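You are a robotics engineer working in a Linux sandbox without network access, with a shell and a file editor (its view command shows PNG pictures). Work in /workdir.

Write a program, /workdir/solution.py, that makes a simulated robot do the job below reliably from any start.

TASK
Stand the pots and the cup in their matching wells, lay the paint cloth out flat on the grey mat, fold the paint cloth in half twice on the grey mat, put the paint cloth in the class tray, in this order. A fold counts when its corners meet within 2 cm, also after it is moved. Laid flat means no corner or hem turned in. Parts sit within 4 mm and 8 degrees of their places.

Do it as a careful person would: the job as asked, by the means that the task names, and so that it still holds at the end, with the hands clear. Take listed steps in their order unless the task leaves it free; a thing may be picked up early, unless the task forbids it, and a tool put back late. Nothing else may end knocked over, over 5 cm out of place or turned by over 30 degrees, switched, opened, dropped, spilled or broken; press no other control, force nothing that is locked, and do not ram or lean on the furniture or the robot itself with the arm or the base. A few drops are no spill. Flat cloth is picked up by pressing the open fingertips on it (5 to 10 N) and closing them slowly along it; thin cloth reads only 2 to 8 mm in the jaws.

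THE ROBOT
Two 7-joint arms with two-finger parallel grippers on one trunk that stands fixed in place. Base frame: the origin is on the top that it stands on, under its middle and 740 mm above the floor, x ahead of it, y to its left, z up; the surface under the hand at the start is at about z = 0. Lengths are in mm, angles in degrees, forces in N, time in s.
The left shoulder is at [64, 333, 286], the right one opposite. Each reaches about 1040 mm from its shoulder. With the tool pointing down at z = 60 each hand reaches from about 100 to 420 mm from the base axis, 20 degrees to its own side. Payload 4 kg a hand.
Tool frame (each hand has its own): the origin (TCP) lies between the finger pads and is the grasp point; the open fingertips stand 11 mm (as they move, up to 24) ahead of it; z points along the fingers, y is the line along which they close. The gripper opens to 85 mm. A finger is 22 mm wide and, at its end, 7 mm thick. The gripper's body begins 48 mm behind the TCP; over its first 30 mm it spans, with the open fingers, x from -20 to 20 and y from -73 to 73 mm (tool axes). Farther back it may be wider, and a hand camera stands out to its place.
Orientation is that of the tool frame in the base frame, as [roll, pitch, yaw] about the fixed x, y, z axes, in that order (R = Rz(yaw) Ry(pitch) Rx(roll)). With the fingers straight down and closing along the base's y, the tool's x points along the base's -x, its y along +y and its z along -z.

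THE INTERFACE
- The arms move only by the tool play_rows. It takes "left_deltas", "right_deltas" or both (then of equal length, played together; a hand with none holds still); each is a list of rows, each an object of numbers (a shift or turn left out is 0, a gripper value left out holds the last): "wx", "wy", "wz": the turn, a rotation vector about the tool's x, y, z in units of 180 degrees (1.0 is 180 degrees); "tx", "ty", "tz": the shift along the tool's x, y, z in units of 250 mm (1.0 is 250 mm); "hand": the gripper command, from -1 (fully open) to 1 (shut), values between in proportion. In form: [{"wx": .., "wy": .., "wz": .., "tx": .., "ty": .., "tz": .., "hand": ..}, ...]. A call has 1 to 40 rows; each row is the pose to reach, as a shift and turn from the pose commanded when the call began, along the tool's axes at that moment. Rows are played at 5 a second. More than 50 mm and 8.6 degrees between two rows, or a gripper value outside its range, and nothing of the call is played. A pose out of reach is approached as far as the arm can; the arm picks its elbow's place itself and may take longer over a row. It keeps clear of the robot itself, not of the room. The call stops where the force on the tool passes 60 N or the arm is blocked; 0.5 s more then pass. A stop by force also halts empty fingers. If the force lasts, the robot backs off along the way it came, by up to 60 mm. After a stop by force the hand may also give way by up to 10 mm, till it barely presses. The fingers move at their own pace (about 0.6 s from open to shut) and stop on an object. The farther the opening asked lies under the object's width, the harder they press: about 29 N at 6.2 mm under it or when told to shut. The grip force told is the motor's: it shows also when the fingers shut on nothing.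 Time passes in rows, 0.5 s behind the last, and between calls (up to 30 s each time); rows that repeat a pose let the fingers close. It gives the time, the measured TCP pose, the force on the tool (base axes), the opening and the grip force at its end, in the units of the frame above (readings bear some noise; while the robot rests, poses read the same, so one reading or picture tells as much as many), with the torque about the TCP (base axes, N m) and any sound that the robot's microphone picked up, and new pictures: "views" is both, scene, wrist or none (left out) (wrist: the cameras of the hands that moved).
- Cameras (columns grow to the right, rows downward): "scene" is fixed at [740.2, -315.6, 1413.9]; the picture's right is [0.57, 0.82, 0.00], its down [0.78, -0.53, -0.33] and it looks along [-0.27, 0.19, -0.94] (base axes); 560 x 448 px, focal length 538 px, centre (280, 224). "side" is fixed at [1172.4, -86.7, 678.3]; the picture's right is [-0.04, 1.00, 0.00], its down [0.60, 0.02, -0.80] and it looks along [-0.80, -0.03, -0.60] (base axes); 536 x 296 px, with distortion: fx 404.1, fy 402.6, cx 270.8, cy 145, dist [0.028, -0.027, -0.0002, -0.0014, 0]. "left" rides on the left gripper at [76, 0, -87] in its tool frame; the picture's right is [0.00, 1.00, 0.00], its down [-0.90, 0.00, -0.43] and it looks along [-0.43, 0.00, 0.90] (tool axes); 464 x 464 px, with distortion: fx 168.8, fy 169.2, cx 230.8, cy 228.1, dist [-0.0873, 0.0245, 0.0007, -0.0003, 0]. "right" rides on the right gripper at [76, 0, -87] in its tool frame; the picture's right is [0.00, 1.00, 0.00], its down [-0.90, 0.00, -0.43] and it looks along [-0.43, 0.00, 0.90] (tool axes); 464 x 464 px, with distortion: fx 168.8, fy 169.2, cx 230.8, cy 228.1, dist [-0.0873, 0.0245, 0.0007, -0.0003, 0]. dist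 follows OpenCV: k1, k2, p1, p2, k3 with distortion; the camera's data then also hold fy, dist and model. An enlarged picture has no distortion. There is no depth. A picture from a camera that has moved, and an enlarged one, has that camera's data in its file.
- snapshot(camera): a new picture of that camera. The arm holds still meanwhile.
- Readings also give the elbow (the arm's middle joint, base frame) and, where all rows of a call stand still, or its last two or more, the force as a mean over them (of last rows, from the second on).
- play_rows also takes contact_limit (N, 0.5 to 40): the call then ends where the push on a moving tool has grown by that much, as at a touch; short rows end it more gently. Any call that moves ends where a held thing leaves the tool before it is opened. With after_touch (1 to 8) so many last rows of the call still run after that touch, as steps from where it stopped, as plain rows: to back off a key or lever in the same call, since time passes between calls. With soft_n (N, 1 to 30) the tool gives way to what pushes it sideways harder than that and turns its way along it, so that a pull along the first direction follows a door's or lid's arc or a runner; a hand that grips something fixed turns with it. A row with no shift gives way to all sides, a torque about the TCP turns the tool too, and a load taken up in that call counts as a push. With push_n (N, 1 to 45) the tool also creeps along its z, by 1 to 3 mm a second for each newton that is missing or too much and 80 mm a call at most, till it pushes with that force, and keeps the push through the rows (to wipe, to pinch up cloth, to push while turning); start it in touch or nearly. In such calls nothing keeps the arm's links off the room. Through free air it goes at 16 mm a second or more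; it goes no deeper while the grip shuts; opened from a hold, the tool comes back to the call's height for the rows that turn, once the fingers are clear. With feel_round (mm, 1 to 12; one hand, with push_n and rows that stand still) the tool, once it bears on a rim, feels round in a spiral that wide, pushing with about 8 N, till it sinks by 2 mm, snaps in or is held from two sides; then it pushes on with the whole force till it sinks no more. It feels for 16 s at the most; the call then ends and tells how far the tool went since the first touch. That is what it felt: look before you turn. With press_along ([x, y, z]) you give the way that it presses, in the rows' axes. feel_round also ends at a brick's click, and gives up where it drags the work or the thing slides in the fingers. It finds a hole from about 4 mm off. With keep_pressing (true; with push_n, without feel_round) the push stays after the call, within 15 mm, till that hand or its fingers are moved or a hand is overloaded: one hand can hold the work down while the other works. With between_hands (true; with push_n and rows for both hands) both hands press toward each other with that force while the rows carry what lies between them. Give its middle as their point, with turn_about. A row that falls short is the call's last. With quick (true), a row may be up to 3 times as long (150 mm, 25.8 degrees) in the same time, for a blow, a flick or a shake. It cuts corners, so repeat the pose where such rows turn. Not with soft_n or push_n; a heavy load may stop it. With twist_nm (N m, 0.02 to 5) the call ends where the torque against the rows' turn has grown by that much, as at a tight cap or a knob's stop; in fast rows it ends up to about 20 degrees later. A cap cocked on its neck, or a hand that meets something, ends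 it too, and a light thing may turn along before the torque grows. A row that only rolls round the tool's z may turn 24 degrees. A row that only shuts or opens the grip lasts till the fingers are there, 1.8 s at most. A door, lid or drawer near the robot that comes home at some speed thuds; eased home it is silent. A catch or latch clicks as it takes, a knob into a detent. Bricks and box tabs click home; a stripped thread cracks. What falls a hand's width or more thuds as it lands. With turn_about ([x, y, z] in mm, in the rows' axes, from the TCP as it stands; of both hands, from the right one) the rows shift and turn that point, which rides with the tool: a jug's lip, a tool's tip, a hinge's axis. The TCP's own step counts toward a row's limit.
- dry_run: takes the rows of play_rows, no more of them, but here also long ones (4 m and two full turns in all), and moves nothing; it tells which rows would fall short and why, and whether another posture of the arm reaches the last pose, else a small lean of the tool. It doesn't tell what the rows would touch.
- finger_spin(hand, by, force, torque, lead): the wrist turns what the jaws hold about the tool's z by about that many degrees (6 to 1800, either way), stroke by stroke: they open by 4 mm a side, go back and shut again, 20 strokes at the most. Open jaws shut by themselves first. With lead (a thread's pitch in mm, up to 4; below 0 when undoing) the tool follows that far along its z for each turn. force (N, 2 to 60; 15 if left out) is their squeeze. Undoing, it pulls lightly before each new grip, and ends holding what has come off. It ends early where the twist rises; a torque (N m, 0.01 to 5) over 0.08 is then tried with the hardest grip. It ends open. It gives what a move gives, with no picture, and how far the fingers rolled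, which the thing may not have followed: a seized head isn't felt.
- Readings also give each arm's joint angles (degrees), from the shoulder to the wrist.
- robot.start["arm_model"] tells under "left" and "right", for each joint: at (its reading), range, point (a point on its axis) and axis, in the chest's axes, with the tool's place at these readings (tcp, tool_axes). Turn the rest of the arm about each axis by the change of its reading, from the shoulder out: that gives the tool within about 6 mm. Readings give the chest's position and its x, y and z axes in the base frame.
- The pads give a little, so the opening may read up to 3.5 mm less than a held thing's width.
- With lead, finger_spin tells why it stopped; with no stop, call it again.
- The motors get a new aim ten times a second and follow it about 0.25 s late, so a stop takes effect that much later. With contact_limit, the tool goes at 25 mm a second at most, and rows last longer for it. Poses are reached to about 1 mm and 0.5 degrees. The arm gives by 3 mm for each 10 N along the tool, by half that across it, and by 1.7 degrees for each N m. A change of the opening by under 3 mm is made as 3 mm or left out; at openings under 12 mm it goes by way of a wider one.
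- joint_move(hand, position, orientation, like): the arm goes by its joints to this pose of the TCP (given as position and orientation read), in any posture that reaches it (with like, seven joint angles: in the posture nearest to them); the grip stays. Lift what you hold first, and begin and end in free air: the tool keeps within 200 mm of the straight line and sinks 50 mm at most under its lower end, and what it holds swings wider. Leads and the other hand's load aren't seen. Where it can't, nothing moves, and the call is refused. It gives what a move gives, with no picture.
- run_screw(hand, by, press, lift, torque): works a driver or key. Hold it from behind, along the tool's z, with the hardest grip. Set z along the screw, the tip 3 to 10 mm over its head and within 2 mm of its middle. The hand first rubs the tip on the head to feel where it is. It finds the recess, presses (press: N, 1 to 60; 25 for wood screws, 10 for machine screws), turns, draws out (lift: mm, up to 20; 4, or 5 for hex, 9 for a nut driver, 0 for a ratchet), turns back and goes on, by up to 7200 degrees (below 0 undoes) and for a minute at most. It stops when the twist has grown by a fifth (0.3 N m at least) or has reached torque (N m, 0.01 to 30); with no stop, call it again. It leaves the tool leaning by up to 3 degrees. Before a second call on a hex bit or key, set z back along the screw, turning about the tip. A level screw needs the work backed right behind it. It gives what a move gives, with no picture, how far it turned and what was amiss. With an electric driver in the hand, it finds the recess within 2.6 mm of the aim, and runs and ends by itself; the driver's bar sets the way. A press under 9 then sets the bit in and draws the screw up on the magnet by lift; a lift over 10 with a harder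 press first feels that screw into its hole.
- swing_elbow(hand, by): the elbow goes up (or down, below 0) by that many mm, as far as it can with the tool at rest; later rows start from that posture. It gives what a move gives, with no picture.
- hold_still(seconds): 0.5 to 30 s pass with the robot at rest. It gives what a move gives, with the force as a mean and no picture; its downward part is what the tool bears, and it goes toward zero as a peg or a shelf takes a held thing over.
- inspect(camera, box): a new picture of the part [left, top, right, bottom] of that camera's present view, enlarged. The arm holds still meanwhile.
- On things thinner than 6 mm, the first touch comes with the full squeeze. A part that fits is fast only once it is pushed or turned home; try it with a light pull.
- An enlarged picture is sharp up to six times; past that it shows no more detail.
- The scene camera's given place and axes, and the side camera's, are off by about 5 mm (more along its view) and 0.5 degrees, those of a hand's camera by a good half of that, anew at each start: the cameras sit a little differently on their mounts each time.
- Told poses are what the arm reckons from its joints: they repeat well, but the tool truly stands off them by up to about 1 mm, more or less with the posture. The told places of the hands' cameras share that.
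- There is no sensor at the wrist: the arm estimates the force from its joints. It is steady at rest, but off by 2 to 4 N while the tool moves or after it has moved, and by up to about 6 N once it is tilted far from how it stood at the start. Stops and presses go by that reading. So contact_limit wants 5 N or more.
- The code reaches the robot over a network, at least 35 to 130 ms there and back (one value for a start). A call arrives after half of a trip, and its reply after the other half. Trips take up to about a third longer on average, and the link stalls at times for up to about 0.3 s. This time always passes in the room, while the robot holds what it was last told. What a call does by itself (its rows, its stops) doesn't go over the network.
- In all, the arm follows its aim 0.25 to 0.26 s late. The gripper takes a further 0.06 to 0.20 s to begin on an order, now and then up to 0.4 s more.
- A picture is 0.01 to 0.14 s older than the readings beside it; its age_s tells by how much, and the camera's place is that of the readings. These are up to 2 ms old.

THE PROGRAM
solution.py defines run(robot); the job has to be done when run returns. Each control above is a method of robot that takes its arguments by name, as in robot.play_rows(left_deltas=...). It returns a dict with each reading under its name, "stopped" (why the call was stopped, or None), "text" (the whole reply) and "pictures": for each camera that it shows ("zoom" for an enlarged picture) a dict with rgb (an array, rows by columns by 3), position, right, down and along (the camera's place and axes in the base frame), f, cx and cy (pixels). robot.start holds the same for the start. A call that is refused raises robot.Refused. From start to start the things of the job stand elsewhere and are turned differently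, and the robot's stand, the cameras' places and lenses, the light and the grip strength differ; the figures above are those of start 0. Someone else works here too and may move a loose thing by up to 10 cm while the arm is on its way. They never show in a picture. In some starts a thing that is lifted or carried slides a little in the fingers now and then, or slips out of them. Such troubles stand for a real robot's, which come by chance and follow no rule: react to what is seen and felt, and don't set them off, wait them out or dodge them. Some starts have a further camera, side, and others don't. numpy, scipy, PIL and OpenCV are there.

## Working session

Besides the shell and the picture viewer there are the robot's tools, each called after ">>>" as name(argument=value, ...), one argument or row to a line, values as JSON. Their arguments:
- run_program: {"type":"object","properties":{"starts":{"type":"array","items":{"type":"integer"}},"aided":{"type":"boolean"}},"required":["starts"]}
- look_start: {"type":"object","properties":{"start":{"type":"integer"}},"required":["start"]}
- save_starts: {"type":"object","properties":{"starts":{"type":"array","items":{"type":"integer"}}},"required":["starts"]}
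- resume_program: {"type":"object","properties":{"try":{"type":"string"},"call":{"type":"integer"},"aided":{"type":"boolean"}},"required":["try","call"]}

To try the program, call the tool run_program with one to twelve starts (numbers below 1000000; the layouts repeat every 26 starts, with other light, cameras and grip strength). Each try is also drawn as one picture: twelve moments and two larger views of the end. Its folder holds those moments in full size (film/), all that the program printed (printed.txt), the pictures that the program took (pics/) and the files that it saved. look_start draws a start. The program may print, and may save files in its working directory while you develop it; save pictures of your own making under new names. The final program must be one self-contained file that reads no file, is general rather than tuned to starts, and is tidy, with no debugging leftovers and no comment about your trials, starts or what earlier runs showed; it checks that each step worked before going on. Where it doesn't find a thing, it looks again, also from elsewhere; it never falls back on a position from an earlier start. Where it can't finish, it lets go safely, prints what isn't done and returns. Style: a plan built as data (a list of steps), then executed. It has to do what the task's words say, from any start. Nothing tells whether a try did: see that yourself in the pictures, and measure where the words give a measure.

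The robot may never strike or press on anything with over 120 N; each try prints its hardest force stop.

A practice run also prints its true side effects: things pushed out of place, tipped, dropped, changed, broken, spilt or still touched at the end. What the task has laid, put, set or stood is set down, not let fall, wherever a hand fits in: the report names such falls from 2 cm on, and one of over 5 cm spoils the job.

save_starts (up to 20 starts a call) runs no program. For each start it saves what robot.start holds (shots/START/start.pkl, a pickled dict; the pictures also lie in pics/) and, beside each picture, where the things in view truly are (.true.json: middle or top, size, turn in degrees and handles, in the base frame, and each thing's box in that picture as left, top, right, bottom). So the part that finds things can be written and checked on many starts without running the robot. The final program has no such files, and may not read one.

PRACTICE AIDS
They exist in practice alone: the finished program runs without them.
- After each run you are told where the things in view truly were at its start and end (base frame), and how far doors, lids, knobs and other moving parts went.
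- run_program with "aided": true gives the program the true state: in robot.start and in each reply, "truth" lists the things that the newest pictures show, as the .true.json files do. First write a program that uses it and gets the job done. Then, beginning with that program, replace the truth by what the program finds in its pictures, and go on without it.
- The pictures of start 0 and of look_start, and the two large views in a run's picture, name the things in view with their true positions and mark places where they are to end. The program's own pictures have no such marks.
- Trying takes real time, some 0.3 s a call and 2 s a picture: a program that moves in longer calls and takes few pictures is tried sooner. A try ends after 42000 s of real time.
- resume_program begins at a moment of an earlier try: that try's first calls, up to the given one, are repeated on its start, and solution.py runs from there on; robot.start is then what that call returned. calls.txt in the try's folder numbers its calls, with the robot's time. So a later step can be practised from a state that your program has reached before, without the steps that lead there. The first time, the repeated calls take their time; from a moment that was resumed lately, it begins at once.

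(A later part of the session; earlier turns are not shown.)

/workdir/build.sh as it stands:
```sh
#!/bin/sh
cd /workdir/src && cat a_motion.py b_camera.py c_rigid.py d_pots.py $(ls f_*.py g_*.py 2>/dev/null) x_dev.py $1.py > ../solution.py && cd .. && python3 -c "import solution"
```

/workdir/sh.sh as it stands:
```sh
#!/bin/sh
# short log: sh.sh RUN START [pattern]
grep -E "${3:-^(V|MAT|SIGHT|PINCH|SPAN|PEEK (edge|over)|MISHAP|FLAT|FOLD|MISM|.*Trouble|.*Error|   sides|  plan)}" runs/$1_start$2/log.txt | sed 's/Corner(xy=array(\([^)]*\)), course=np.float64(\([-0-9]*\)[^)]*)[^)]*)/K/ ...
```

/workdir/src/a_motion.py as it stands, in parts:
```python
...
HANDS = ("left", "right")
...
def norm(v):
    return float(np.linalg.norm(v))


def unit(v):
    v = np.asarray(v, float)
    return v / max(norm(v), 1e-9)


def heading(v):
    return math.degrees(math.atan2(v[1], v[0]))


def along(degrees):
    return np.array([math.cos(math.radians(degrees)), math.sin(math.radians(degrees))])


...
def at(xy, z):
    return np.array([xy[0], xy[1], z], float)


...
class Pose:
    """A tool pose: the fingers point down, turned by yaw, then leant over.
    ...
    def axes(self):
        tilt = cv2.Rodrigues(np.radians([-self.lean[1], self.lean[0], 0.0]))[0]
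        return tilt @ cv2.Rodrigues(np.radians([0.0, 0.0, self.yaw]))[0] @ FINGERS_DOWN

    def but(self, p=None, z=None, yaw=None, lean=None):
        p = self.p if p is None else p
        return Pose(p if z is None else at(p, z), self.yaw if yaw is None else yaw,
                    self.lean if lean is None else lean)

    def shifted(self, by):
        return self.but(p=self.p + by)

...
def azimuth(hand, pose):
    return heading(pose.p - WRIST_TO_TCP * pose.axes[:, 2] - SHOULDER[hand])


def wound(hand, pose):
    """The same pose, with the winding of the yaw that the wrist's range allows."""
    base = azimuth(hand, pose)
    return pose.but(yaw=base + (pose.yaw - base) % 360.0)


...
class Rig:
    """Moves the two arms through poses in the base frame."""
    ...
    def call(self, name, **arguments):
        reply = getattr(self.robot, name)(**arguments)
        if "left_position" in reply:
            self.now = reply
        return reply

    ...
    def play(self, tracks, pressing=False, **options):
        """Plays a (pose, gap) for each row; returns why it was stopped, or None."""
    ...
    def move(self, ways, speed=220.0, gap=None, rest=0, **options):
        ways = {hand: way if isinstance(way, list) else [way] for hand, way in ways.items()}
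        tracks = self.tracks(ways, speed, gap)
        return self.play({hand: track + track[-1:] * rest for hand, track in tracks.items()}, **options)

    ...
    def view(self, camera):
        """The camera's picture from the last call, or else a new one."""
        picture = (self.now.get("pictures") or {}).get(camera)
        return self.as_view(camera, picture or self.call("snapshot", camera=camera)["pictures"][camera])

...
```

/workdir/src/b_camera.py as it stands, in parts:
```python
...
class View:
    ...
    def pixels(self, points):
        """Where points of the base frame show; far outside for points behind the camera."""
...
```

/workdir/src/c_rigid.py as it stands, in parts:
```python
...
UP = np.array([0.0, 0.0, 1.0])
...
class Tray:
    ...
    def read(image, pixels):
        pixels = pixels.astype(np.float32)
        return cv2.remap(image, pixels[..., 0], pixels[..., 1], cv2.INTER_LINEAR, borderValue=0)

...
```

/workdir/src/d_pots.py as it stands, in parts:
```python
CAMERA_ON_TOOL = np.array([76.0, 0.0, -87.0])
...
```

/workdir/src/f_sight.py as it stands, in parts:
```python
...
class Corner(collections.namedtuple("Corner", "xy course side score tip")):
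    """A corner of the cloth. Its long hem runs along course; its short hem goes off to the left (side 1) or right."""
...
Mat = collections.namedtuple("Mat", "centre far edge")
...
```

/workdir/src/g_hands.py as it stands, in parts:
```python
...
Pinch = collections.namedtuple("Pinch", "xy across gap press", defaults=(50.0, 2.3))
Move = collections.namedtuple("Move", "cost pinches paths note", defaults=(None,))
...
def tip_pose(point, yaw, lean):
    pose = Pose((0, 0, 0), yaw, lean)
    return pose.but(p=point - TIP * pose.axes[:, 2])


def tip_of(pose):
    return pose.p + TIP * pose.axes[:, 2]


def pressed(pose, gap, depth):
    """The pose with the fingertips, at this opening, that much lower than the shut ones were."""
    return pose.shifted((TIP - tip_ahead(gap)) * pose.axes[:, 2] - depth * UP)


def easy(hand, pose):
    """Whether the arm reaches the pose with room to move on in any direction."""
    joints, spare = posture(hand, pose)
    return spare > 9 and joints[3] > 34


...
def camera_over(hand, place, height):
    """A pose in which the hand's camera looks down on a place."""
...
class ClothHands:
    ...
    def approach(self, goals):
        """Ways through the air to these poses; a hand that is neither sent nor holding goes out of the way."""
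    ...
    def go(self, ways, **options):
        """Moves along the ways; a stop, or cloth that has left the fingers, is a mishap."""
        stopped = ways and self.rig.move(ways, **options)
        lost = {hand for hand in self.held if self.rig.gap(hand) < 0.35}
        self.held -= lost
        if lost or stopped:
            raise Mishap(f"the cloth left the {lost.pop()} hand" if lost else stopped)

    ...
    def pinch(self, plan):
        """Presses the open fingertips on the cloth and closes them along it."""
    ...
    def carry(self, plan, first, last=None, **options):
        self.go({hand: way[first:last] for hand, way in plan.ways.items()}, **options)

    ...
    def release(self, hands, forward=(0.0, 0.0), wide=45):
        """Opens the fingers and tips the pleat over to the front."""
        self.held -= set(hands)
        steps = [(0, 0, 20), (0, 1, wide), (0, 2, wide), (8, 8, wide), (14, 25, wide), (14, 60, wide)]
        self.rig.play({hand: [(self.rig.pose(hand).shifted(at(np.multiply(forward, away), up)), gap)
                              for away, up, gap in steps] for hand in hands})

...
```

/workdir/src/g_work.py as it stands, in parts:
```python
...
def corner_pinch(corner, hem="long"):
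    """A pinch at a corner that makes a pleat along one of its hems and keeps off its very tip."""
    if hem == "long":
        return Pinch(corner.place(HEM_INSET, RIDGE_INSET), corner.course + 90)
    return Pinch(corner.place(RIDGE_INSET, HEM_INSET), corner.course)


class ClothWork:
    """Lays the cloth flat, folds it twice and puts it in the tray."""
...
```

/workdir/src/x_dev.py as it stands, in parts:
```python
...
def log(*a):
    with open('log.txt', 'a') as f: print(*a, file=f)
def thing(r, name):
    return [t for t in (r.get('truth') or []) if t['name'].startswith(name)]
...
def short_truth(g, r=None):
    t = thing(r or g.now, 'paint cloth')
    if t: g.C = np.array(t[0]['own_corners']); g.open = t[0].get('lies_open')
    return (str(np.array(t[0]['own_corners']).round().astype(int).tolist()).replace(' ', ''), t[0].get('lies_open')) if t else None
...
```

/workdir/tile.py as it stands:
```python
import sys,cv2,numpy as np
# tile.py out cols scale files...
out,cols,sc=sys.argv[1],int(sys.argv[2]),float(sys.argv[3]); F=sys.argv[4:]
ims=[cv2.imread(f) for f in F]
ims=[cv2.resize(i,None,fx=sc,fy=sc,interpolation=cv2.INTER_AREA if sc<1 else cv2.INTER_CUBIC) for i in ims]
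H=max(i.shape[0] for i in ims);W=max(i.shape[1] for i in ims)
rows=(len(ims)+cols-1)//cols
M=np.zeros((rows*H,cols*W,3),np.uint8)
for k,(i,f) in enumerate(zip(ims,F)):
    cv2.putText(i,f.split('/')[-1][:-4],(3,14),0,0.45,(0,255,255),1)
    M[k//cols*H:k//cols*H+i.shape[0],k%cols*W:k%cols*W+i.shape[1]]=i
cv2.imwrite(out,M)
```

```bash
cd /workdir; for s in 0 3 8 10 12 22 23 25; do echo == $s; W=200 ./sh.sh 020 $s '^(SIGHT|PINCH|SPAN|PEEK hang|MISHAP|FLAT|FOLD|MISM|.*Trouble:|.*Error)' | sed "s/[()']//g; s/None //"; done
```

```text
== 0
SIGHT 1 right 34.4 [[284,-421,1],[195,-478,1],[350,-474,1],[284,-260,2]],0.28 [3,6,-1,0.62,1.0]
PINCH 50.0 {left: 2.9,4}
SIGHT 2 right 67.6 [[410,149,1],[380,-175,45],[348,32,1],[485,222,103]],0.34 []
SIGHT 3 right 78.4 [[324,13,255],[423,-82,54],[335,-35,128],[384,19,454]],0.14 []
SIGHT 4 right 85.2 [[301,-55,254],[327,-194,54],[278,-96,127],[351,-93,457]],0.14 []
MISHAP no corner came to lie open
SIGHT 5 right 96.1 [[356,15,1],[347,-114,1],[270,-44,1],[393,74,1]],0.22 []
SIGHT 6 right 101.1 [[356,15,1],[347,-114,1],[270,-44,1],[393,74,1]],0.22 []
PINCH 50.0 {left: 4.0,10}
MISHAP no corner of the cloth lay open
SIGHT 7 right 136.8 [[446,220,1],[537,-35,13],[444,41,2],[563,340,1]],0.39 [2,49,-1,0.94,1.0,1,12,1,0.79,1.0]
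SIGHT 8 right 139.7 [[446,220,1],[537,-35,13],[444,41,2],[563,340,1]],0.39 [2,48,-1,0.83,1.0,1,7,1,0.72,1.0,1,50,1,0.59,1.0]
PINCH 50.0 {left: 4.0,6}
SIGHT 9 right 173.2 [[346,-155,1],[460,86,11],[476,219,134],[371,-30,1]],0.31 []
SIGHT 10 right 185.5 [[423,-71,44],[462,-73,260],[375,10,481],[424,20,143]],0.11 []
SIGHT 11 right 192.7 [[271,-148,40],[308,-208,257],[336,-90,482],[364,-155,143]],0.11 []
MISHAP no corner came to lie open
SIGHT 12 right 203.4 [[303,-77,1],[404,-57,19],[370,61,1],[341,-76,4]],0.19 []
SIGHT 13 right 208.4 [[303,-77,1],[404,-57,19],[370,61,1],[341,-76,4]],0.19 []
PINCH 50.0 {left: 3.5,14}
MISHAP no corner of the cloth lay open
<run_path>.Trouble: the cloth wouldnt lie flat
== 3
SIGHT 1 right 33.3 [[278,-332,2],[193,-413,1],[354,-360,1],[282,-171,1]],0.29 [3,7,-1,0.86,1.0]
PINCH 50.0 {left: 2.3,5}
SIGHT 2 right 60.2 [[436,157,1],[483,-44,2],[419,-17,2],[446,279,108]],0.39 [2,6,-1,0.77,1.0,1,78,1,0.83,0.3]
PINCH 50.0 {right: 12.5,7}
SPAN diagonal 354
PEEK hang [[657,313,73],[657,-73,92],[641,-55,279],[656,325,286]],0.12
SIGHT 3 right 86.4 [[566,326,1],[552,-69,1],[349,-48,1],[362,321,2]],0.84 [1,2,1,1.0,1.0,2,8,-1,0.76,1.0,0,2,-1,0.73,1.0,2,27,-1,0.72,1.0,3,55,1,0.63,1.0]
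PINCH 50.0 {right: 4.6,7}
SPAN long 395
PEEK hang [[446,242,97],[436,-83,260],[419,20,123],[452,341,288]],0.21
SIGHT 4 right 127.1 [[723,121,-734],[640,-80,-737],[809,-3,-734],[694,342,-726]],0.48 []
SIGHT 5 right 129.0 [[723,121,-734],[640,-80,-737],[809,-3,-734],[694,342,-726]],0.48 []
SIGHT 6 right 134.4 [[723,121,-734],[640,-80,-737],[809,-3,-734],[694,342,-726]],0.48 []
SIGHT 7 right 138.1 [[723,121,-734],[640,-80,-737],[809,-3,-734],[694,342,-726]],0.48 []
SIGHT 8 left 141.4 [[723,121,-734],[640,-80,-737],[809,-3,-734],[694,342,-726]],0.48 []
SIGHT 9 right 146.8 [[723,121,-734],[640,-80,-737],[809,-3,-734],[694,342,-726]],0.48 []
<run_path>.Trouble: the cloth wasnt found
== 8
SIGHT 1 right 29.7 [[258,-368,1],[164,-434,4],[336,-397,1],[287,-205,1]],0.27 [3,6,-1,0.84,1.0,1,8,-1,0.7,1.0]
PINCH 50.0 {left: 7.2,8}
SIGHT 2 right 57.2 [[468,222,1],[375,-100,4],[448,32,8],[437,271,99]],0.35 []
SIGHT 3 right 66.1 [[491,41,250],[390,4,58],[463,29,131],[437,54,447]],0.15 []
SIGHT 4 right 77.8 [[478,136,1],[314,-91,4],[442,-40,5],[453,268,102]],0.4 [2,55,1,0.85,0.1]
MISHAP no corner came to lie open
SIGHT 5 right 86.2 [[482,198,1],[312,-7,6],[479,19,1],[459,376,1]],0.51 [2,33,1,0.96,1.0]
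PINCH 50.0 {left: 6.1,9}
SIGHT 6 right 119.4 [[445,-116,30],[474,225,4],[443,275,56],[477,-3,1]],0.28 [0,14,1,0.66,0.8,0,106,-1,0.79,0.3]
PINCH 50.0 {right: 2.4,6}
SPAN diagonal 424
PEEK hang [[648,-74,298],[670,243,172],[655,348,230],[658,32,114]],0.21
SIGHT 7 left 151.1 [[352,-69,13],[494,245,4],[365,360,10],[543,18,3]],0.55 [3,3,1,1.0,1.0,1,6,-1,0.99,1.0,0,64,-1,0.74,0.8]
PINCH 50.0 {left: 5.6,7}
SPAN long 380
PEEK hang [[418,-52,301],[429,325,280],[423,326,72],[428,-59,74]],0.1
SIGHT 8 right 194.5 [[610,-68,1],[618,318,3],[343,332,5],[351,-45,1]],1.0 [2,3,1,1.0,1.0,0,1,1,0.99,1.0,1,6,-1,0.98,1.0,3,25,-1,0.98,0.0]
PINCH 50.0 {left: 4.8,6,right: 4.0,8}
SPAN long 394
PEEK hang [[427,-64,263],[427,332,261],[414,337,89],[434,-43,102]],0.07
SIGHT 9 right 239.4 [[627,-59,1],[610,318,24],[350,336,6],[367,-43,1]],1.0 [2,4,1,1.0,1.0,0,1,1,0.98,1.0,1,21,-1,0.98,0.6,3,25,-1,0.99,0.0]
PINCH 50.0 {left: 4.5,6,right: 3.5,5}
SPAN long 373
PEEK hang [[424,-73,265],[434,311,275],[414,328,90],[433,-52,103]],0.08
<run_path>.Trouble: the cloth wouldnt lie flat
== 10
SIGHT 1 right 28.8 [[234,-326,1],[135,-421,1],[302,-382,1],[250,-173,2]],0.3 [3,9,-1,0.88,1.0]
PINCH 50.0 {left: 2.7,6}
SIGHT 2 right 60.2 [[501,206,1],[418,-80,1],[517,35,1],[438,320,102]],0.38 []
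SIGHT 3 right 68.2 [[460,143,256],[450,10,55],[463,133,136],[438,96,452]],0.15 []
SIGHT 4 right 79.7 [[512,233,1],[379,-31,10],[463,8,3],[445,318,101]],0.38 [2,2,1,0.99,1.0]
MISHAP no corner came to lie open
SIGHT 5 right 87.9 [[548,273,1],[333,5,1],[448,43,3],[454,424,1]],0.49 [2,3,1,0.99,1.0,0,6,-1,0.83,1.0,1,5,1,0.61,1.0]
PINCH 50.0 {left: 3.2,10}
SIGHT 6 right 120.9 [[415,22,1],[416,200,1],[440,324,107],[409,70,1]],0.25 [0,49,1,0.72,1.0]
PINCH 50.0 {right: 9.5,2}
SPAN diagonal 371
PEEK hang [[598,3,293],[604,314,97],[596,380,281],[593,25,217]],0.17
SIGHT 7 left 147.2 [[305,7,11],[503,314,2],[275,380,1],[364,6,3]],0.57 [1,3,-1,1.0,1.0,2,37,1,0.83,1.0,2,3,1,0.82,1.0]
PINCH 50.0 {left: 3.2,8}
SPAN long 394
PEEK hang [[372,-5,294],[378,391,277],[356,302,107],[369,-31,221]],0.15
SIGHT 8 right 187.0 [[755,92,-737],[711,320,-739],[713,99,-734],[621,-66,-739]],0.37 []
SIGHT 9 right 188.6 [[755,92,-737],[711,320,-739],[713,99,-734],[621,-66,-739]],0.37 []
SIGHT 10 right 193.9 [[755,92,-737],[711,320,-739],[713,99,-734],[621,-66,-739]],0.37 []
SIGHT 11 right 197.6 [[755,92,-737],[711,320,-739],[713,99,-734],[621,-66,-739]],0.37 []
SIGHT 12 left 200.9 [[755,92,-737],[711,320,-739],[713,99,-734],[621,-66,-739]],0.37 []
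SIGHT 13 right 206.2 [[755,92,-737],[711,320,-739],[713,99,-734],[621,-66,-739]],0.37 []
<run_path>.Trouble: the cloth wasnt found
== 12
SIGHT 1 right 29.3 [[271,-391,1],[174,-449,1],[324,-468,1],[300,-241,1]],0.27 [1,24,-1,0.66,1.0]
PINCH 50.0 {right: 5.1,12}
SIGHT 2 left 57.0 [[432,108,1],[489,-66,122],[474,4,6],[305,149,6]],0.39 [3,38,1,0.64,1.0,0,62,-1,0.65,1.0]
PINCH 50.0 {left: 3.1,8}
SPAN diagonal 322
PEEK hang [[664,271,226],[646,-51,296],[637,101,199],[648,303,145]],0.18
SIGHT 3 left 90.5 [[417,273,4],[354,-47,10],[412,110,15],[470,311,1]],0.44 [3,5,-1,0.88,1.0]
PINCH 50.0 {left: 4.4,6}
SPAN long 395
PEEK hang [[465,242,292],[446,-88,296],[427,-1,168],[458,337,280]],0.22
SIGHT 4 right 131.3 [[855,335,-737],[826,-18,-739],[577,68,-739],[755,379,-737]],0.69 []
SIGHT 5 right 133.2 [[855,335,-737],[826,-18,-739],[577,68,-739],[755,379,-737]],0.69 []
SIGHT 6 right 138.4 [[855,335,-737],[826,-18,-739],[577,68,-739],[755,379,-737]],0.69 []
SIGHT 7 right 142.1 [[855,335,-737],[826,-18,-739],[577,68,-739],[755,379,-737]],0.69 []
SIGHT 8 left 145.4 [[855,335,-737],[826,-18,-739],[577,68,-739],[755,379,-737]],0.69 []
SIGHT 9 left 150.2 [[855,335,-737],[826,-18,-739],[577,68,-739],[755,379,-737]],0.69 []
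SIGHT 10 right 155.5 [[855,335,-737],[826,-18,-739],[577,68,-739],[755,379,-737]],0.69 []
<run_path>.Trouble: the cloth wasnt found
== 22
SIGHT 1 right 35.7 [[230,-519,1],[141,-590,1],[275,-579,1],[237,-365,1]],0.28 []
PINCH 50.0 {right: 4.3,11}
MISHAP no corner of the cloth lay open
SIGHT 2 right 80.5 [[470,-152,1],[557,-250,9],[559,-114,1],[429,-29,1]],0.26 []
PINCH 50.0 {right: 11.3,12}
MISHAP no corner of the cloth lay open
SIGHT 3 right 109.5 [[368,25,1],[486,-247,3],[544,-180,1],[294,44,3]],0.44 [2,82,-1,0.8,0.3,2,56,1,0.86,0.0]
PINCH 50.0 {right: 4.3,5}
SIGHT 4 left 139.7 [[365,37,1],[431,-207,79],[445,-180,3],[321,123,2]],0.42 [3,3,-1,0.86,1.0]
PINCH 50.0 {left: 2.3,8}
SPAN diagonal 413
PEEK hang [[579,130,128],[546,-204,249],[633,-151,185],[599,219,261]],0.26
SIGHT 5 right 166.7 [[441,162,1],[289,-169,1],[423,-143,1],[326,230,1]],0.51 [2,2,1,0.96,1.0,0,5,-1,0.85,1.0,1,35,-1,0.62,1.0]
PINCH 50.0 {right: 2.3,7}
SPAN long 375
PEEK hang [[380,202,87],[356,-172,88],[381,-201,283],[381,194,263]],0.07
SIGHT 6 right 203.0 [[307,206,1],[303,-174,13],[565,-199,1],[583,191,1]],1.0 [0,2,1,0.99,1.0,3,4,-1,0.99,1.0,2,3,1,0.67,1.0]
PINCH 50.0 {left: 4.9,11,right: 2.3,6}
SPAN short 254
PEEK hang [[248,141,386],[228,122,100],[253,-130,87],[245,-136,383]],0.05
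<run_path>.Trouble: the cloth wouldnt lie flat
== 23
SIGHT 1 right 34.7 [[279,-467,1],[181,-535,4],[360,-507,1],[314,-317,1]],0.27 [3,3,-1,0.68,1.0]
PINCH 50.0 {left: 2.4,3}
SIGHT 2 right 64.1 [[439,70,1],[356,-232,21],[372,-69,1],[478,170,102]],0.46 [1,15,-1,0.82,1.0]
MISHAP stopped in row 2 right hand: the force on the tool passed its limit at 60 N the readings are from after the stop; the commanded pose is now the measured one
SIGHT 3 right 77.3 [[436,126,1],[422,-182,2],[384,-32,1],[540,264,1]],0.57 [1,5,-1,0.97,1.0,3,12,-1,0.84,1.0,1,100,1,0.87,0.7]
PINCH 50.0 {right: 2.4,9}
SIGHT 4 left 102.3 [[361,54,1],[487,-165,101],[450,-113,4],[242,145,1]],0.44 []
SIGHT 5 left 111.3 [[458,129,120],[471,97,451],[455,54,259],[408,108,41]],0.13 []
SIGHT 6 left 123.0 [[381,76,3],[476,-171,102],[434,-97,2],[269,173,1]],0.45 []
MISHAP no corner came to lie open
SIGHT 7 right 133.2 [[395,55,1],[519,-240,1],[470,-106,1],[264,123,1]],0.56 [1,32,-1,0.73,1.0,2,116,1,0.9,0.0]
PINCH 50.0 {right: 3.5,6}
SIGHT 8 left 163.1 [[390,40,1],[468,-144,85],[435,-140,3],[307,150,2]],0.45 [3,3,-1,0.94,1.0,3,119,1,0.87,0.2]
PINCH 50.0 {left: 2.4,8}
SPAN diagonal 425
PEEK hang [[618,116,127],[646,-175,259],[670,-100,139],[648,248,278]],0.29
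SIGHT 9 right 190.5 [[506,116,1],[356,-154,1],[520,-108,1],[362,246,1]],0.53 [2,3,1,0.99,1.0,0,5,-1,0.89,1.0]
PINCH 50.0 {right: 2.4,7}
SPAN long 377
PEEK hang [[447,206,71],[452,-178,91],[439,-175,263],[445,223,279]],0.08
SIGHT 10 right 231.8 [[339,209,1],[381,-168,1],[639,-169,1],[616,223,2]],1.0 [0,3,1,0.99,1.0,2,4,1,0.99,1.0,3,1,-1,0.99,1.0,1,27,-1,0.99,0.0]
PINCH 50.0 {left: 4.0,6,right: 2.4,6}
SPAN long 373
PEEK hang [[447,210,71],[468,-164,106],[439,-173,264],[442,225,278]],0.08
<run_path>.Trouble: the cloth wouldnt lie flat
== 25
SIGHT 1 right 29.6 [[195,-380,1],[97,-451,3],[266,-420,1],[229,-237,1]],0.26 [1,15,-1,0.58,1.0]
PINCH 50.0 {right: 3.5,13}
SIGHT 2 left 57.0 [[439,0,1],[478,-133,121],[497,-79,1],[341,69,2]],0.2 []
SIGHT 3 left 66.2 [[359,144,255],[385,104,465],[406,141,330],[296,111,170]],0.14 []
SIGHT 4 left 78.9 [[437,15,1],[459,-127,121],[496,-94,1],[356,116,2]],0.29 [3,4,-1,0.99,1.0]
PINCH 50.0 {left: 3.1,4}
MISHAP the cloth left the left hand
SIGHT 5 right 114.8 [[471,-56,1],[555,-157,5],[531,-97,1],[443,18,1]],0.26 []
PINCH 50.0 {left: 3.5,7}
MISHAP no corner of the cloth lay open
SIGHT 6 right 144.8 [[450,223,4],[468,-11,1],[407,82,2],[530,289,7]],0.35 [2,58,-1,0.66,1.0]
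PINCH 50.0 {left: 3.5,4}
SIGHT 7 right 177.0 [[341,-31,1],[453,204,62],[502,183,75],[398,-83,16]],0.35 [3,32,1,0.87,1.0]
PINCH 50.0 {right: 6.2,14}
SPAN diagonal 383
PEEK hang [[591,-86,148],[616,272,232],[623,213,154],[623,-90,260]],0.14
SIGHT 8 left 206.1 [[443,-95,5],[357,279,15],[445,224,7],[346,-102,9]],0.51 [2,5,-1,1.0,1.0,0,1,1,0.8,1.0]
PINCH 50.0 {left: 3.9,7}
SPAN long 378
PEEK hang [[411,-149,147],[406,216,88],[400,278,282],[396,-76,262]],0.13
SIGHT 9 right 245.9 [[603,-179,-739],[645,117,-715],[721,252,-739],[611,-17,-726]],0.32 []
SIGHT 10 right 247.6 [[603,-179,-739],[645,117,-715],[721,252,-739],[611,-17,-726]],0.32 []
SIGHT 11 right 252.8 [[603,-179,-739],[645,117,-715],[721,252,-739],[611,-17,-726]],0.32 []
SIGHT 12 right 256.5 [[603,-179,-739],[645,117,-715],[721,252,-739],[611,-17,-726]],0.32 []
SIGHT 13 right 260.6 [[603,-179,-739],[645,117,-715],[721,252,-739],[611,-17,-726]],0.32 []
SIGHT 14 left 264.7 [[603,-179,-739],[645,117,-715],[721,252,-739],[611,-17,-726]],0.32 []
SIGHT 15 right 270.0 [[603,-179,-739],[645,117,-715],[721,252,-739],[611,-17,-726]],0.32 []
<run_path>.Trouble: the cloth wasnt found
```

```bash
cd /workdir; ls runs/020_start13 | head -30; grep -n "" runs/020_start13/calls.txt | awk -F: '{print $2}' | sed -n '55,85p' | cut -c1-120; W=200 ./sh.sh 020 8 '^(PEEK|SIGHT [78])' | head -8
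```

```text
calls.txt
film
film.png
log.txt
pics
printed.txt
sight01.png
sight02.png
sight03.png
sight04.png
sight05.png
sight06.png
solution.py
55 153.2 s play_rows
56 153.3 s snapshot
57 156.5 s play_rows
58 157.9 s play_rows
59 161.4 s play_rows
60 162.3 s play_rows
61 165.9 s play_rows
62 165.9 s inspect
63 167.0 s dry_run
64 170.9 s play_rows
65 171.9 s play_rows
66 180.2 s play_rows
67 181.2 s play_rows
68 183.9 s play_rows
69 186.0 s play_rows
70 186.0 s snapshot
71 187.6 s play_rows
72 191.1 s play_rows
73 191.2 s snapshot
74 193.3 s play_rows
75 193.4 s snapshot
76 195.8 s play_rows
77 196.9 s play_rows
78 200.5 s play_rows
79 201.5 s play_rows
80 205.1 s play_rows
81 205.1 s inspect
82 206.1 s dry_run
83 210.2 s play_rows
84 211.4 s play_rows
85 219.8 s play_rows
PEEK hang None ('[[648,-74,298],[670,243,172],[655,348,230],[658,32,114]]',0.21)
SIGHT 7 left 151.1 ('[[352,-69,13],[494,245,4],[365,360,10],[543,18,3]]',0.55) [(3,3,1,1.0,1.0),(1,6,-1,0.99,1.0),(0,64,-1,0.74,0.8)]
PEEK hang None ('[[418,-52,301],[429,325,280],[423,326,72],[428,-59,74]]',0.1)
PEEK edge None ('[[711,-45,16],[721,324,-4],[488,333,5],[504,-46,1]]',0.87)
PEEK over None ('[[705,-64,-55],[711,313,-68],[497,333,6],[504,-46,1]]',0.8)
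SIGHT 8 right 194.5 ('[[610,-68,1],[618,318,3],[343,332,5],[351,-45,1]]',1.0) [(2,3,1,1.0,1.0),(0,1,1,0.99,1.0),(1,6,-1,0.98,1.0),(3,25,-1,0.98,0.0)]
PEEK hang None ('[[427,-64,263],[427,332,261],[414,337,89],[434,-43,102]]',0.07)
PEEK edge None ('[[704,-65,-1],[725,304,-2],[504,337,7],[519,-43,1]]',0.81)
```

```bash
cd /workdir
cat > src/e13.py <<'EOF'
import os, re
def closeup(W, hand, target, offset, name, z=130, r=32):
    g = W.rig
    pose = camera_over(hand, target[:2] + np.array(offset), z)
    W.hands.go(W.hands.approach({hand: pose}), rest=1, views='wrist')
    v = g.view(hand); px = v.pixels([target + r * np.array(d) for d in ((1,0,0),(-1,0,0),(0,1,0),(0,-1,0),(0,0,1),(0,0,-.3))])
    c = (px.min(0) + px.max(0)) / 2; h = max((px.max(0) - px.min(0)).max() / 2, 30)
    box = np.clip([c - h, c + h], 0, 464).round().astype(int).ravel().tolist()
    z = g.call('inspect', camera=hand, box=box)['pictures']['zoom']
    cv2.imwrite(name + '.png', np.asarray(z['rgb'])[..., ::-1])
def lens(W, tag):
    r = W.rig.call('snapshot', camera='scene'); t = thing(r, 'paint cloth')
    if not t: return log(tag, 'no truth')
    C = np.array(t[0]['own_corners']); W.C = C
    log('LENS', tag, short_truth(W.rig, r), [round(norm(C[i] - C[(i + 1) % 4])) for i in range(4)])
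def run(robot):
    g = Rig(robot); W = ClothWork(g, None); H = W.hands
    W.mat = Mat(np.array([410., 170.]), 660., 700.)
    try:
        lens(W, 'start'); C = W.C.copy(); log(robot.call if 0 else '', thing(g.now, 'paint cloth'))
        closeup(W, 'right', C[3], (0, 0), 'c0')
        closeup(W, 'right', C[3], (-110, -110), 'c1', 125)
        closeup(W, 'right', C[3], (90, -130), 'c2', 125)
        ks = {'left': Corner(C[1, :2], heading(C[0] - C[1]), -1, 1, 1), 'right': Corner(C[0, :2], heading(C[1] - C[0]), 1, 1, 1)}
        pinches = {h: corner_pinch(k) for h, k in ks.items()}
        paths = {h: [(at(p.xy, 35), 0), (at(p.xy - (70, 0), 200), 0), (at(p.xy - (130, 0), 380), 0)] for h, p in pinches.items()}
        plan = H.plan([Move(0, pinches, paths)])
        H.pinch(plan); H.carry(plan, 0, speed=150, rest=3)
        lens(W, 'hang')
        base = {h: g.pose(h) for h in HANDS}
        for name, amp, rep, d in (('x40', 40, 1, (1, 0, 0)), ('x70', 70, 1, (1, 0, 0)), ('x70r2', 70, 2, (1, 0, 0)), ('xz', 50, 1, (1, 0, 1))):
            seq = [s for _ in range(3) for s in [1] * rep + [-1] * rep] + [0] * 6
            stopped = g.play({h: [(base[h].shifted(s * amp * np.array(d)), None) for s in seq] for h in HANDS}, quick=True)
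            lens(W, name + str(stopped))
    except Exception as e:
        import traceback; log(traceback.format_exc())
EOF
./build.sh e13
```

```text
(no output)
```

>>> resume_program(
  try="020_start13",
  call=61,
  aided=true,
)

```text
start 13: the program ran to its end; ended at 224 s after 21 calls; force stops 0; side effects: paint cloth is still touched; picture: runs/021_start13/film.png
truly, at the start (base frame, mm): white class paint pot middle [305.0, -159.0, 22.0], turned -113.0 degrees; yellow class paint pot middle [204.0, -222.0, 22.0], turned -140.0 degrees; red class paint pot middle [371.0, -145.0, 22.0], turned -104.0 degrees; blue class paint pot middle [84.0, 64.0, 22.0], turned -81.0 degrees; black class paint pot middle [90.0, -58.0, 22.0], turned -130.0 degrees; green rinsing cup middle [543.0, -123.0, 30.0], turned 70.0 degrees; paint cloth middle [273.0, -345.0, 19.0], its own corners [[287.0, -344.0, 1.0], [193.0, -434.0, 4.0], [363.0, -382.0, 1.0], [282.0, -192.0, 1.0]], 28% lying open; grey mat top [410.0, 170.0, 0.0], turned -90.0 degrees; class tray top [522.0, -312.0, 6.0], turned -90.0 degrees; class tray middle [495.0, -312.0, 10.0], turned -90.0 degrees
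truly, at the end (base frame, mm): white class paint pot middle [305.0, -160.0, 22.0], turned -112.0 degrees; yellow class paint pot middle [204.0, -222.0, 22.0], turned -140.0 degrees; red class paint pot middle [373.0, -145.0, 22.0], turned -103.0 degrees; blue class paint pot middle [84.0, 64.0, 22.0], turned -81.0 degrees; black class paint pot middle [90.0, -58.0, 22.0], turned -130.0 degrees; green rinsing cup middle [543.0, -123.0, 30.0], turned 70.0 degrees; paint cloth middle [455.0, 120.0, 290.0], its own corners [[470.0, -74.0, 348.0], [448.0, 318.0, 363.0], [464.0, 311.0, 154.0], [491.0, -57.0, 194.0]], 13% lying open; grey mat top [410.0, 170.0, 0.0], turned -90.0 degrees; class tray top [522.0, -312.0, 6.0], turned -90.0 degrees
```

```bash
cd /workdir; grep -E "^(LENS|PINCH|Trace|.*Error| \[)" runs/021_start13/log.txt | cut -c1-400; python3 tile.py v/a.png 3 1 runs/021_start13/c[012].png; python3 -c "
import cv2; print(cv2.imread('/workdir/v/a.png').shape)"
```

```text
LENS start ('[[632,-72,1],[616,319,6],[340,308,1],[375,-65,1]]', 1.0) [391, 276, 375, 257]
 [{'name': 'paint cloth', 'centre': [486.0, 118.0, 1.0], 'corners': [[632.0, -72.0, 1.0], [616.0, 319.0, 6.0], [340.0, 308.0, 1.0], [359.0, -68.0, 1.0]], 'top_z': 10.0, 'own_corners': [[632.0, -72.0, 1.0], [616.0, 319.0, 6.0], [340.0, 308.0, 1.0], [375.0, -65.0, 1.0]], 'lies_open': 1.0}]
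PINCH 50.0 {'left': (2.7, 7), 'right': (2.7, 6)}
LENS hang ('[[469,-74,347],[449,318,363],[447,310,153],[483,-57,192]]', 0.1) [393, 210, 371, 157]
LENS x40None ('[[471,-74,348],[449,318,363],[442,310,152],[479,-54,191]]', 0.1) [393, 211, 368, 158]
LENS x70None ('[[470,-74,348],[449,318,363],[494,312,160],[515,-55,201]]', 0.22) [393, 208, 370, 155]
LENS x70r2None ('[[472,-74,348],[448,318,363],[486,312,158],[504,-57,197]]', 0.2) [393, 209, 371, 155]
LENS xzNone ('[[470,-74,348],[448,318,363],[466,311,154],[492,-57,194]]', 0.13) [393, 210, 371, 156]
(464, 1392, 3)
```

View /workdir/v/a.png

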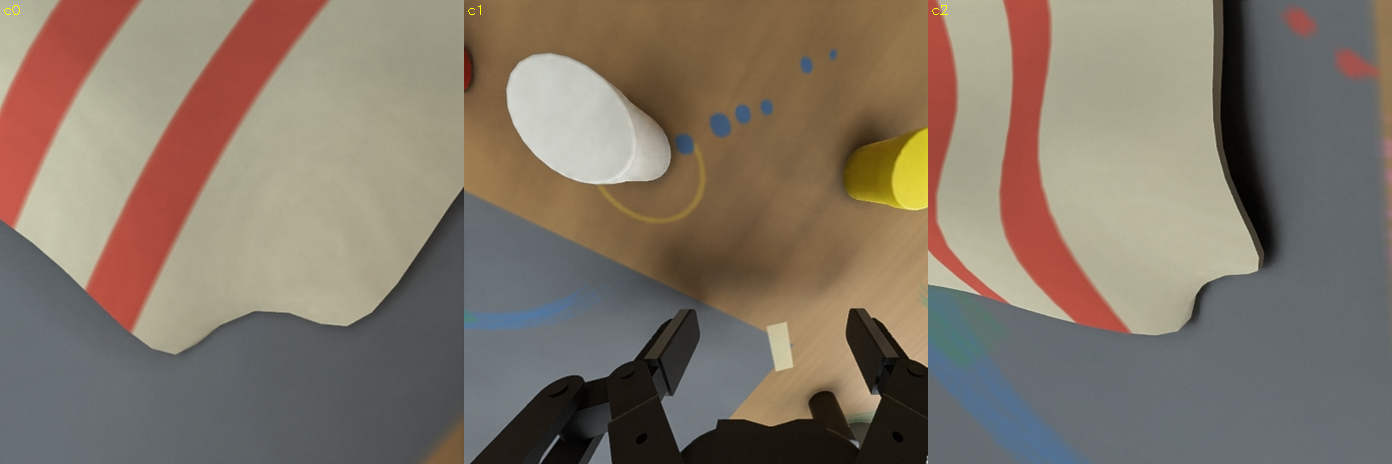

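```bash
cd /workdir; python3 - <<'EOF'
s = open('src/e13.py').read()
s = s[:s.index('def run(robot)')]
s += '''
def aimed(hand, target, direction, dist):
    best = None
    for tilt, head, yaw in itertools.product((0, 20, 35, 50, 65), range(0, 360, 30), range(0, 360, 30)):
        pose = Pose((0, 0, 0), yaw, tilt * along(head))
        pose = wound(hand, pose.but(p=target - dist * direction - pose.axes @ CAMERA_ON_TOOL))
        local = pose.axes.T @ direction
        off = math.degrees(math.acos(np.clip(local @ unit([0.0, 0, 1.0]), -1, 1)))
        if off < 30 and easy(hand, pose) and tip_of(pose)[2] > 50:
            cost = off + 0.3 * tilt + 0.1 * abs(pose.yaw - azimuth(hand, pose) - 180)
            if best is None or cost < best[0]: best = cost, pose
    return best and best[1]
def shot(W, hand, target, name, r=40):
    g = W.rig; v = g.view(hand); px = v.pixels([target + r * np.array(d) for d in np.vstack([np.eye(3), -np.eye(3)])])
    c = v.pixels([target])[0]; h = max((px.max(0) - px.min(0)).max() / 2, 30)
    box = np.clip([c - h, c + h], 0, 464).round().astype(int).ravel().tolist()
    z = g.call('inspect', camera=hand, box=box)['pictures']['zoom']
    cv2.imwrite(name + '.png', np.asarray(z['rgb'])[..., ::-1])
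'''
open('src/x_lab.py', 'w').write(s)
open('src/e14.py', 'w').write(s + '''
def run(robot):
    g = Rig(robot); W = ClothWork(g, None); H = W.hands
    W.mat = Mat(np.array([410., 170.]), 660., 700.)
    try:
        lens(W, 'start'); C = W.C.copy(); P = C[3, :2]; d = along(47)
        p = Pinch(P + 52 * d, 47)
        paths = {'left': [(at(p.xy, 35), 0), (at(p.xy + (10, 30), 170), 20), (at(p.xy + (20, 60), 300), 43)]}
        plan = H.plan([Move(0, {'left': p}, paths)])
        H.pinch(plan); H.carry(plan, 0, speed=150, rest=3)
        lens(W, 'hang'); T = W.C[3] - 8 * UP
        for k, direction in enumerate(((0, 1, -.15), (.75, .65, -.15), (1, .1, -.2))):
            pose = aimed('right', T, unit(direction), 190)
            if pose is None: log('no pose', k); continue
            H.go(H.approach({'right': pose}), rest=1, views='wrist', gap=85); shot(W, 'right', T, 'c%d' % k)
    except Exception as e:
        import traceback; log(traceback.format_exc())
''')
EOF
./build.sh e14
```

```text
(no output)
```

>>> resume_program(
  try="020_start13",
  call=61,
  aided=true,
)

```text
start 13: the program ran to its end; ended at 197 s after 11 calls; force stops 0; side effects: paint cloth is still touched; picture: runs/022_start13/film.png
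truly, at the start (base frame, mm): white class paint pot middle [305.0, -159.0, 22.0], turned -113.0 degrees; yellow class paint pot middle [204.0, -222.0, 22.0], turned -140.0 degrees; red class paint pot middle [371.0, -145.0, 22.0], turned -104.0 degrees; blue class paint pot middle [84.0, 64.0, 22.0], turned -81.0 degrees; black class paint pot middle [90.0, -58.0, 22.0], turned -130.0 degrees; green rinsing cup middle [543.0, -123.0, 30.0], turned 70.0 degrees; paint cloth middle [273.0, -345.0, 19.0], its own corners [[287.0, -344.0, 1.0], [193.0, -434.0, 4.0], [363.0, -382.0, 1.0], [282.0, -192.0, 1.0]], 28% lying open; grey mat top [410.0, 170.0, 0.0], turned -90.0 degrees; class tray top [522.0, -312.0, 6.0], turned -90.0 degrees; class tray middle [495.0, -312.0, 10.0], turned -90.0 degrees
truly, at the end (base frame, mm): white class paint pot middle [305.0, -160.0, 22.0], turned -112.0 degrees; yellow class paint pot middle [204.0, -222.0, 22.0], turned -140.0 degrees; red class paint pot middle [371.0, -145.0, 22.0], turned -104.0 degrees; blue class paint pot middle [84.0, 64.0, 22.0], turned -81.0 degrees; black class paint pot middle [90.0, -58.0, 22.0], turned -130.0 degrees; green rinsing cup middle [543.0, -123.0, 30.0], turned 70.0 degrees; paint cloth middle [424.0, 52.0, 130.0], its own corners [[482.0, -1.0, 110.0], [500.0, 130.0, 5.0], [307.0, 22.0, 1.0], [431.0, 28.0, 261.0]], 21% lying open; grey mat top [410.0, 170.0, 0.0], turned -90.0 degrees; class tray top [522.0, -312.0, 6.0], turned -90.0 degrees; class tray middle [495.0, -312.0, 10.0], turned -90.0 degrees
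```

```bash
cd /workdir; grep -E "^(LENS|PINCH|Trace|.*Error|no pose|.*Mishap|.*NoWay)" runs/022_start13/log.txt | cut -c1-400; python3 tile.py v/a.png 3 1 runs/022_start13/c[012].png
```

```text
LENS start ('[[632,-72,1],[616,319,6],[340,308,1],[375,-65,1]]', 1.0) [391, 276, 375, 257]
PINCH 50.0 {'left': (1.9, 6)}
LENS hang ('[[482,-7,111],[500,130,5],[307,22,1],[431,28,261]]', 0.21) [174, 221, 288, 162]
no pose 1
```

View /workdir/v/a.png

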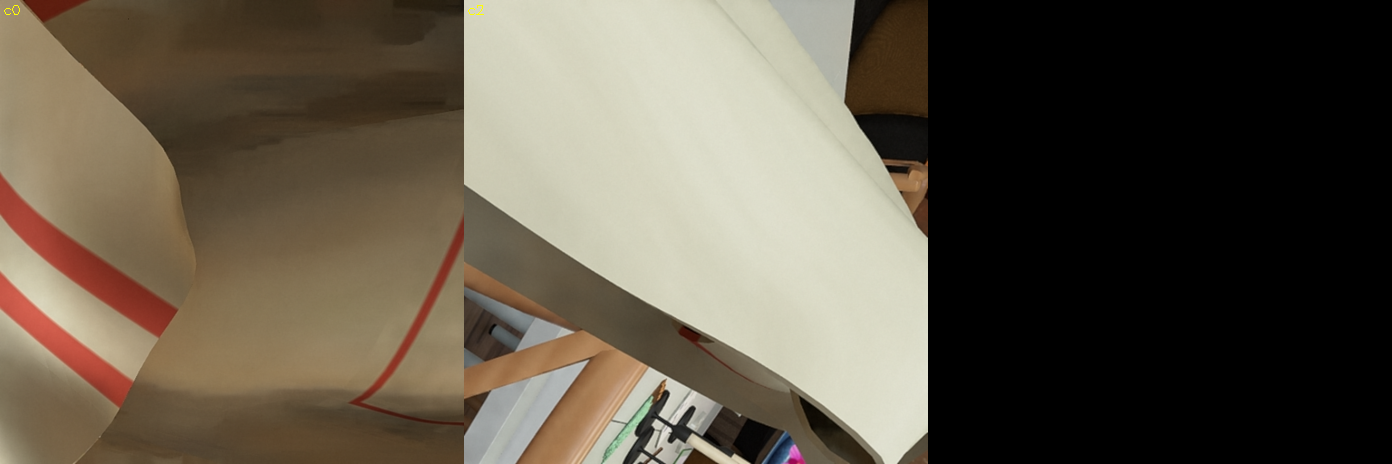

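```bash
cd /workdir; cat >> src/x_lab.py <<'EOF'
def rub(W, hand, pts, yaw, press=2.0, turn=0, speed=30, gap=0, lift=30):
    g, H = W.rig, W.hands
    base = wound(hand, tip_pose(at(pts[0], 0), yaw, (0, 0)))
    P = lambda xy, z, t=0: pressed(base.but(p=base.p + at(np.array(xy) - pts[0], z), yaw=base.yaw + t), gap, 0)
    if norm(g.pose(hand).p - base.p) > 150: H.go(H.approach({hand: P(pts[0], 25)}), gap=gap)
    else: H.go({hand: [g.pose(hand).but(z=max(g.pose(hand).p[2], P(pts[0], 25).p[2])), P(pts[0], 25)]}, gap=gap)
    g.move({hand: [P(pts[0], 6)]}, speed=100, gap=gap)
    g.move({hand: [P(pts[0], -press)] + [P(q, -press, turn) for q in pts[1:]]}, speed=speed, pressing=True, gap=gap)
    log('   F', g.now[hand + '_ft_force'])
    if lift: g.move({hand: [P(pts[-1], 5, turn), P(pts[-1], lift, turn)]}, speed=60)
def grab(W, hand, xy, across, gap=44, up=20, away=(0, 0)):
    g, H = W.rig, W.hands
    p = Pinch(xy, across, gap)
    plan = H.plan([Move(0, {hand: p}, {hand: [(at(xy, up), 0), (at(xy + away, 3), 0)]})])
    try:
        H.pinch(plan); H.carry(plan, 0, speed=80)
    except Mishap as m: log('MISHAP', m)
    H.release([hand])
EOF
cp src/x_lab.py src/e14.py; cat >> src/e14.py <<'EOF'
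def run(robot):
    g = Rig(robot); W = ClothWork(g, None); H = W.hands
    W.mat = Mat(np.array([410., 170.]), 660., 700.)
    d = along(47); h = 'right'
    def state(tag):
        g.move({h: g.pose(h).shifted(np.array([0, -10, 25.]))}, rest=1, views='wrist', gap=85)
        short_truth(g); T = at(g.C[3, :2], 0); shot(W, h, T, 'c' + tag, 45); W.C = g.C
        log('LENS', tag, short_truth(g), round(norm(g.C[3] - g.C[1])))
        return g.C[3, :2]
    try:
        lens(W, 'start'); P = W.C[3, :2]
        rub(W, h, [P, P + 20 * d, P], 137); P = state('A')
        rub(W, h, [P, P, P], 137, turn=45); P = state('E')
        rub(W, h, [P - 9 * d, P - 9 * d + 25 * d, P - 9 * d], 137); P = state('A2')
        rub(W, h, [P, P], 137, press=11); P = state('F')
        grab(W, h, P, 137, away=-10 * d); P = state('C')
        grab(W, h, P, 47, away=-15 * d); P = state('D')
    except Exception as e:
        import traceback; log(traceback.format_exc())
EOF
./build.sh e14
```

```text
(no output)
```

>>> resume_program(
  try="020_start13",
  call=61,
  aided=true,
)

```text
start 13: the program ran to its end; ended at 235 s after 41 calls; force stops 0; side effects: none; picture: runs/023_start13/film.png
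truly, at the start (base frame, mm): white class paint pot middle [305.0, -159.0, 22.0], turned -113.0 degrees; yellow class paint pot middle [204.0, -222.0, 22.0], turned -140.0 degrees; red class paint pot middle [371.0, -145.0, 22.0], turned -104.0 degrees; blue class paint pot middle [84.0, 64.0, 22.0], turned -81.0 degrees; black class paint pot middle [90.0, -58.0, 22.0], turned -130.0 degrees; green rinsing cup middle [543.0, -123.0, 30.0], turned 70.0 degrees; paint cloth middle [273.0, -345.0, 19.0], its own corners [[287.0, -344.0, 1.0], [193.0, -434.0, 4.0], [363.0, -382.0, 1.0], [282.0, -192.0, 1.0]], 28% lying open; grey mat top [410.0, 170.0, 0.0], turned -90.0 degrees; class tray top [522.0, -312.0, 6.0], turned -90.0 degrees; class tray middle [495.0, -312.0, 10.0], turned -90.0 degrees
truly, at the end (base frame, mm): white class paint pot middle [305.0, -160.0, 22.0], turned -112.0 degrees; yellow class paint pot middle [204.0, -222.0, 22.0], turned -140.0 degrees; red class paint pot middle [371.0, -145.0, 22.0], turned -104.0 degrees; blue class paint pot middle [84.0, 64.0, 22.0], turned -81.0 degrees; black class paint pot middle [90.0, -58.0, 22.0], turned -130.0 degrees; green rinsing cup middle [543.0, -123.0, 30.0], turned 70.0 degrees; paint cloth middle [444.0, 68.0, 1.0], its own corners [[579.0, -119.0, 6.0], [577.0, 267.0, 6.0], [301.0, 260.0, 1.0], [332.0, -109.0, 5.0]], 97% lying open; grey mat top [410.0, 170.0, 0.0], turned -90.0 degrees; class tray top [522.0, -312.0, 6.0], turned -90.0 degrees; class tray middle [495.0, -312.0, 10.0], turned -90.0 degrees; teal t-shirt middle [274.0, 563.0, 31.0], its own corners (two of the hem, then the upper outer ends) [[197.0, 556.0, 1.0], [269.0, 566.0, 1.0], [325.0, 462.0, 1.0], [220.0, 638.0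, 1.0]], the middle of its top edge [359.0, 539.0, 5.0], 20% lying open; folded teal t-shirt middle [531.0, 555.0, 31.0], turned -89.0 degrees; folded teal t-shirt middle [530.0, 547.0, 10.0], turned -91.0 degrees
```

```bash
cd /workdir; R=runs/023_start13; grep -E "^(LENS|PINCH|Trace|.*Error|no pose|.*Mishap|.*NoWay|MISH|   F)" $R/log.txt | cut -c1-400; python3 tile.py v/a.png 3 0.7 $R/cA.png $R/cE.png $R/cA2.png $R/cF.png $R/cC.png $R/cD.png
```

```text
LENS start ('[[632,-72,1],[616,319,6],[340,308,1],[375,-65,1]]', 1.0) [391, 276, 375, 257]
   F [1.6, 2.1, 5.4]
LENS A ('[[632,-72,1],[616,319,6],[340,308,1],[375,-65,1]]', 1.0) 453
   F [-2.0, -1.6, 9.6]
LENS E ('[[622,-85,1],[606,308,6],[331,297,1],[365,-79,1]]', 1.0) 456
   F [1.2, 3.6, 7.6]
LENS A2 ('[[622,-85,1],[606,308,6],[331,297,1],[365,-79,1]]', 1.0) 456
   F [-3.2, -5.1, 30.0]
LENS F ('[[622,-85,1],[606,308,6],[331,297,1],[364,-79,1]]', 1.0) 456
PINCH 44 {'right': (3.2, 5)}
LENS C ('[[607,-103,1],[593,293,6],[316,275,1],[350,-91,1]]', 1.0) 454
PINCH 44 {'right': (3.2, 6)}
LENS D ('[[579,-119,6],[577,267,6],[301,260,1],[332,-109,5]]', 0.97) 449
```

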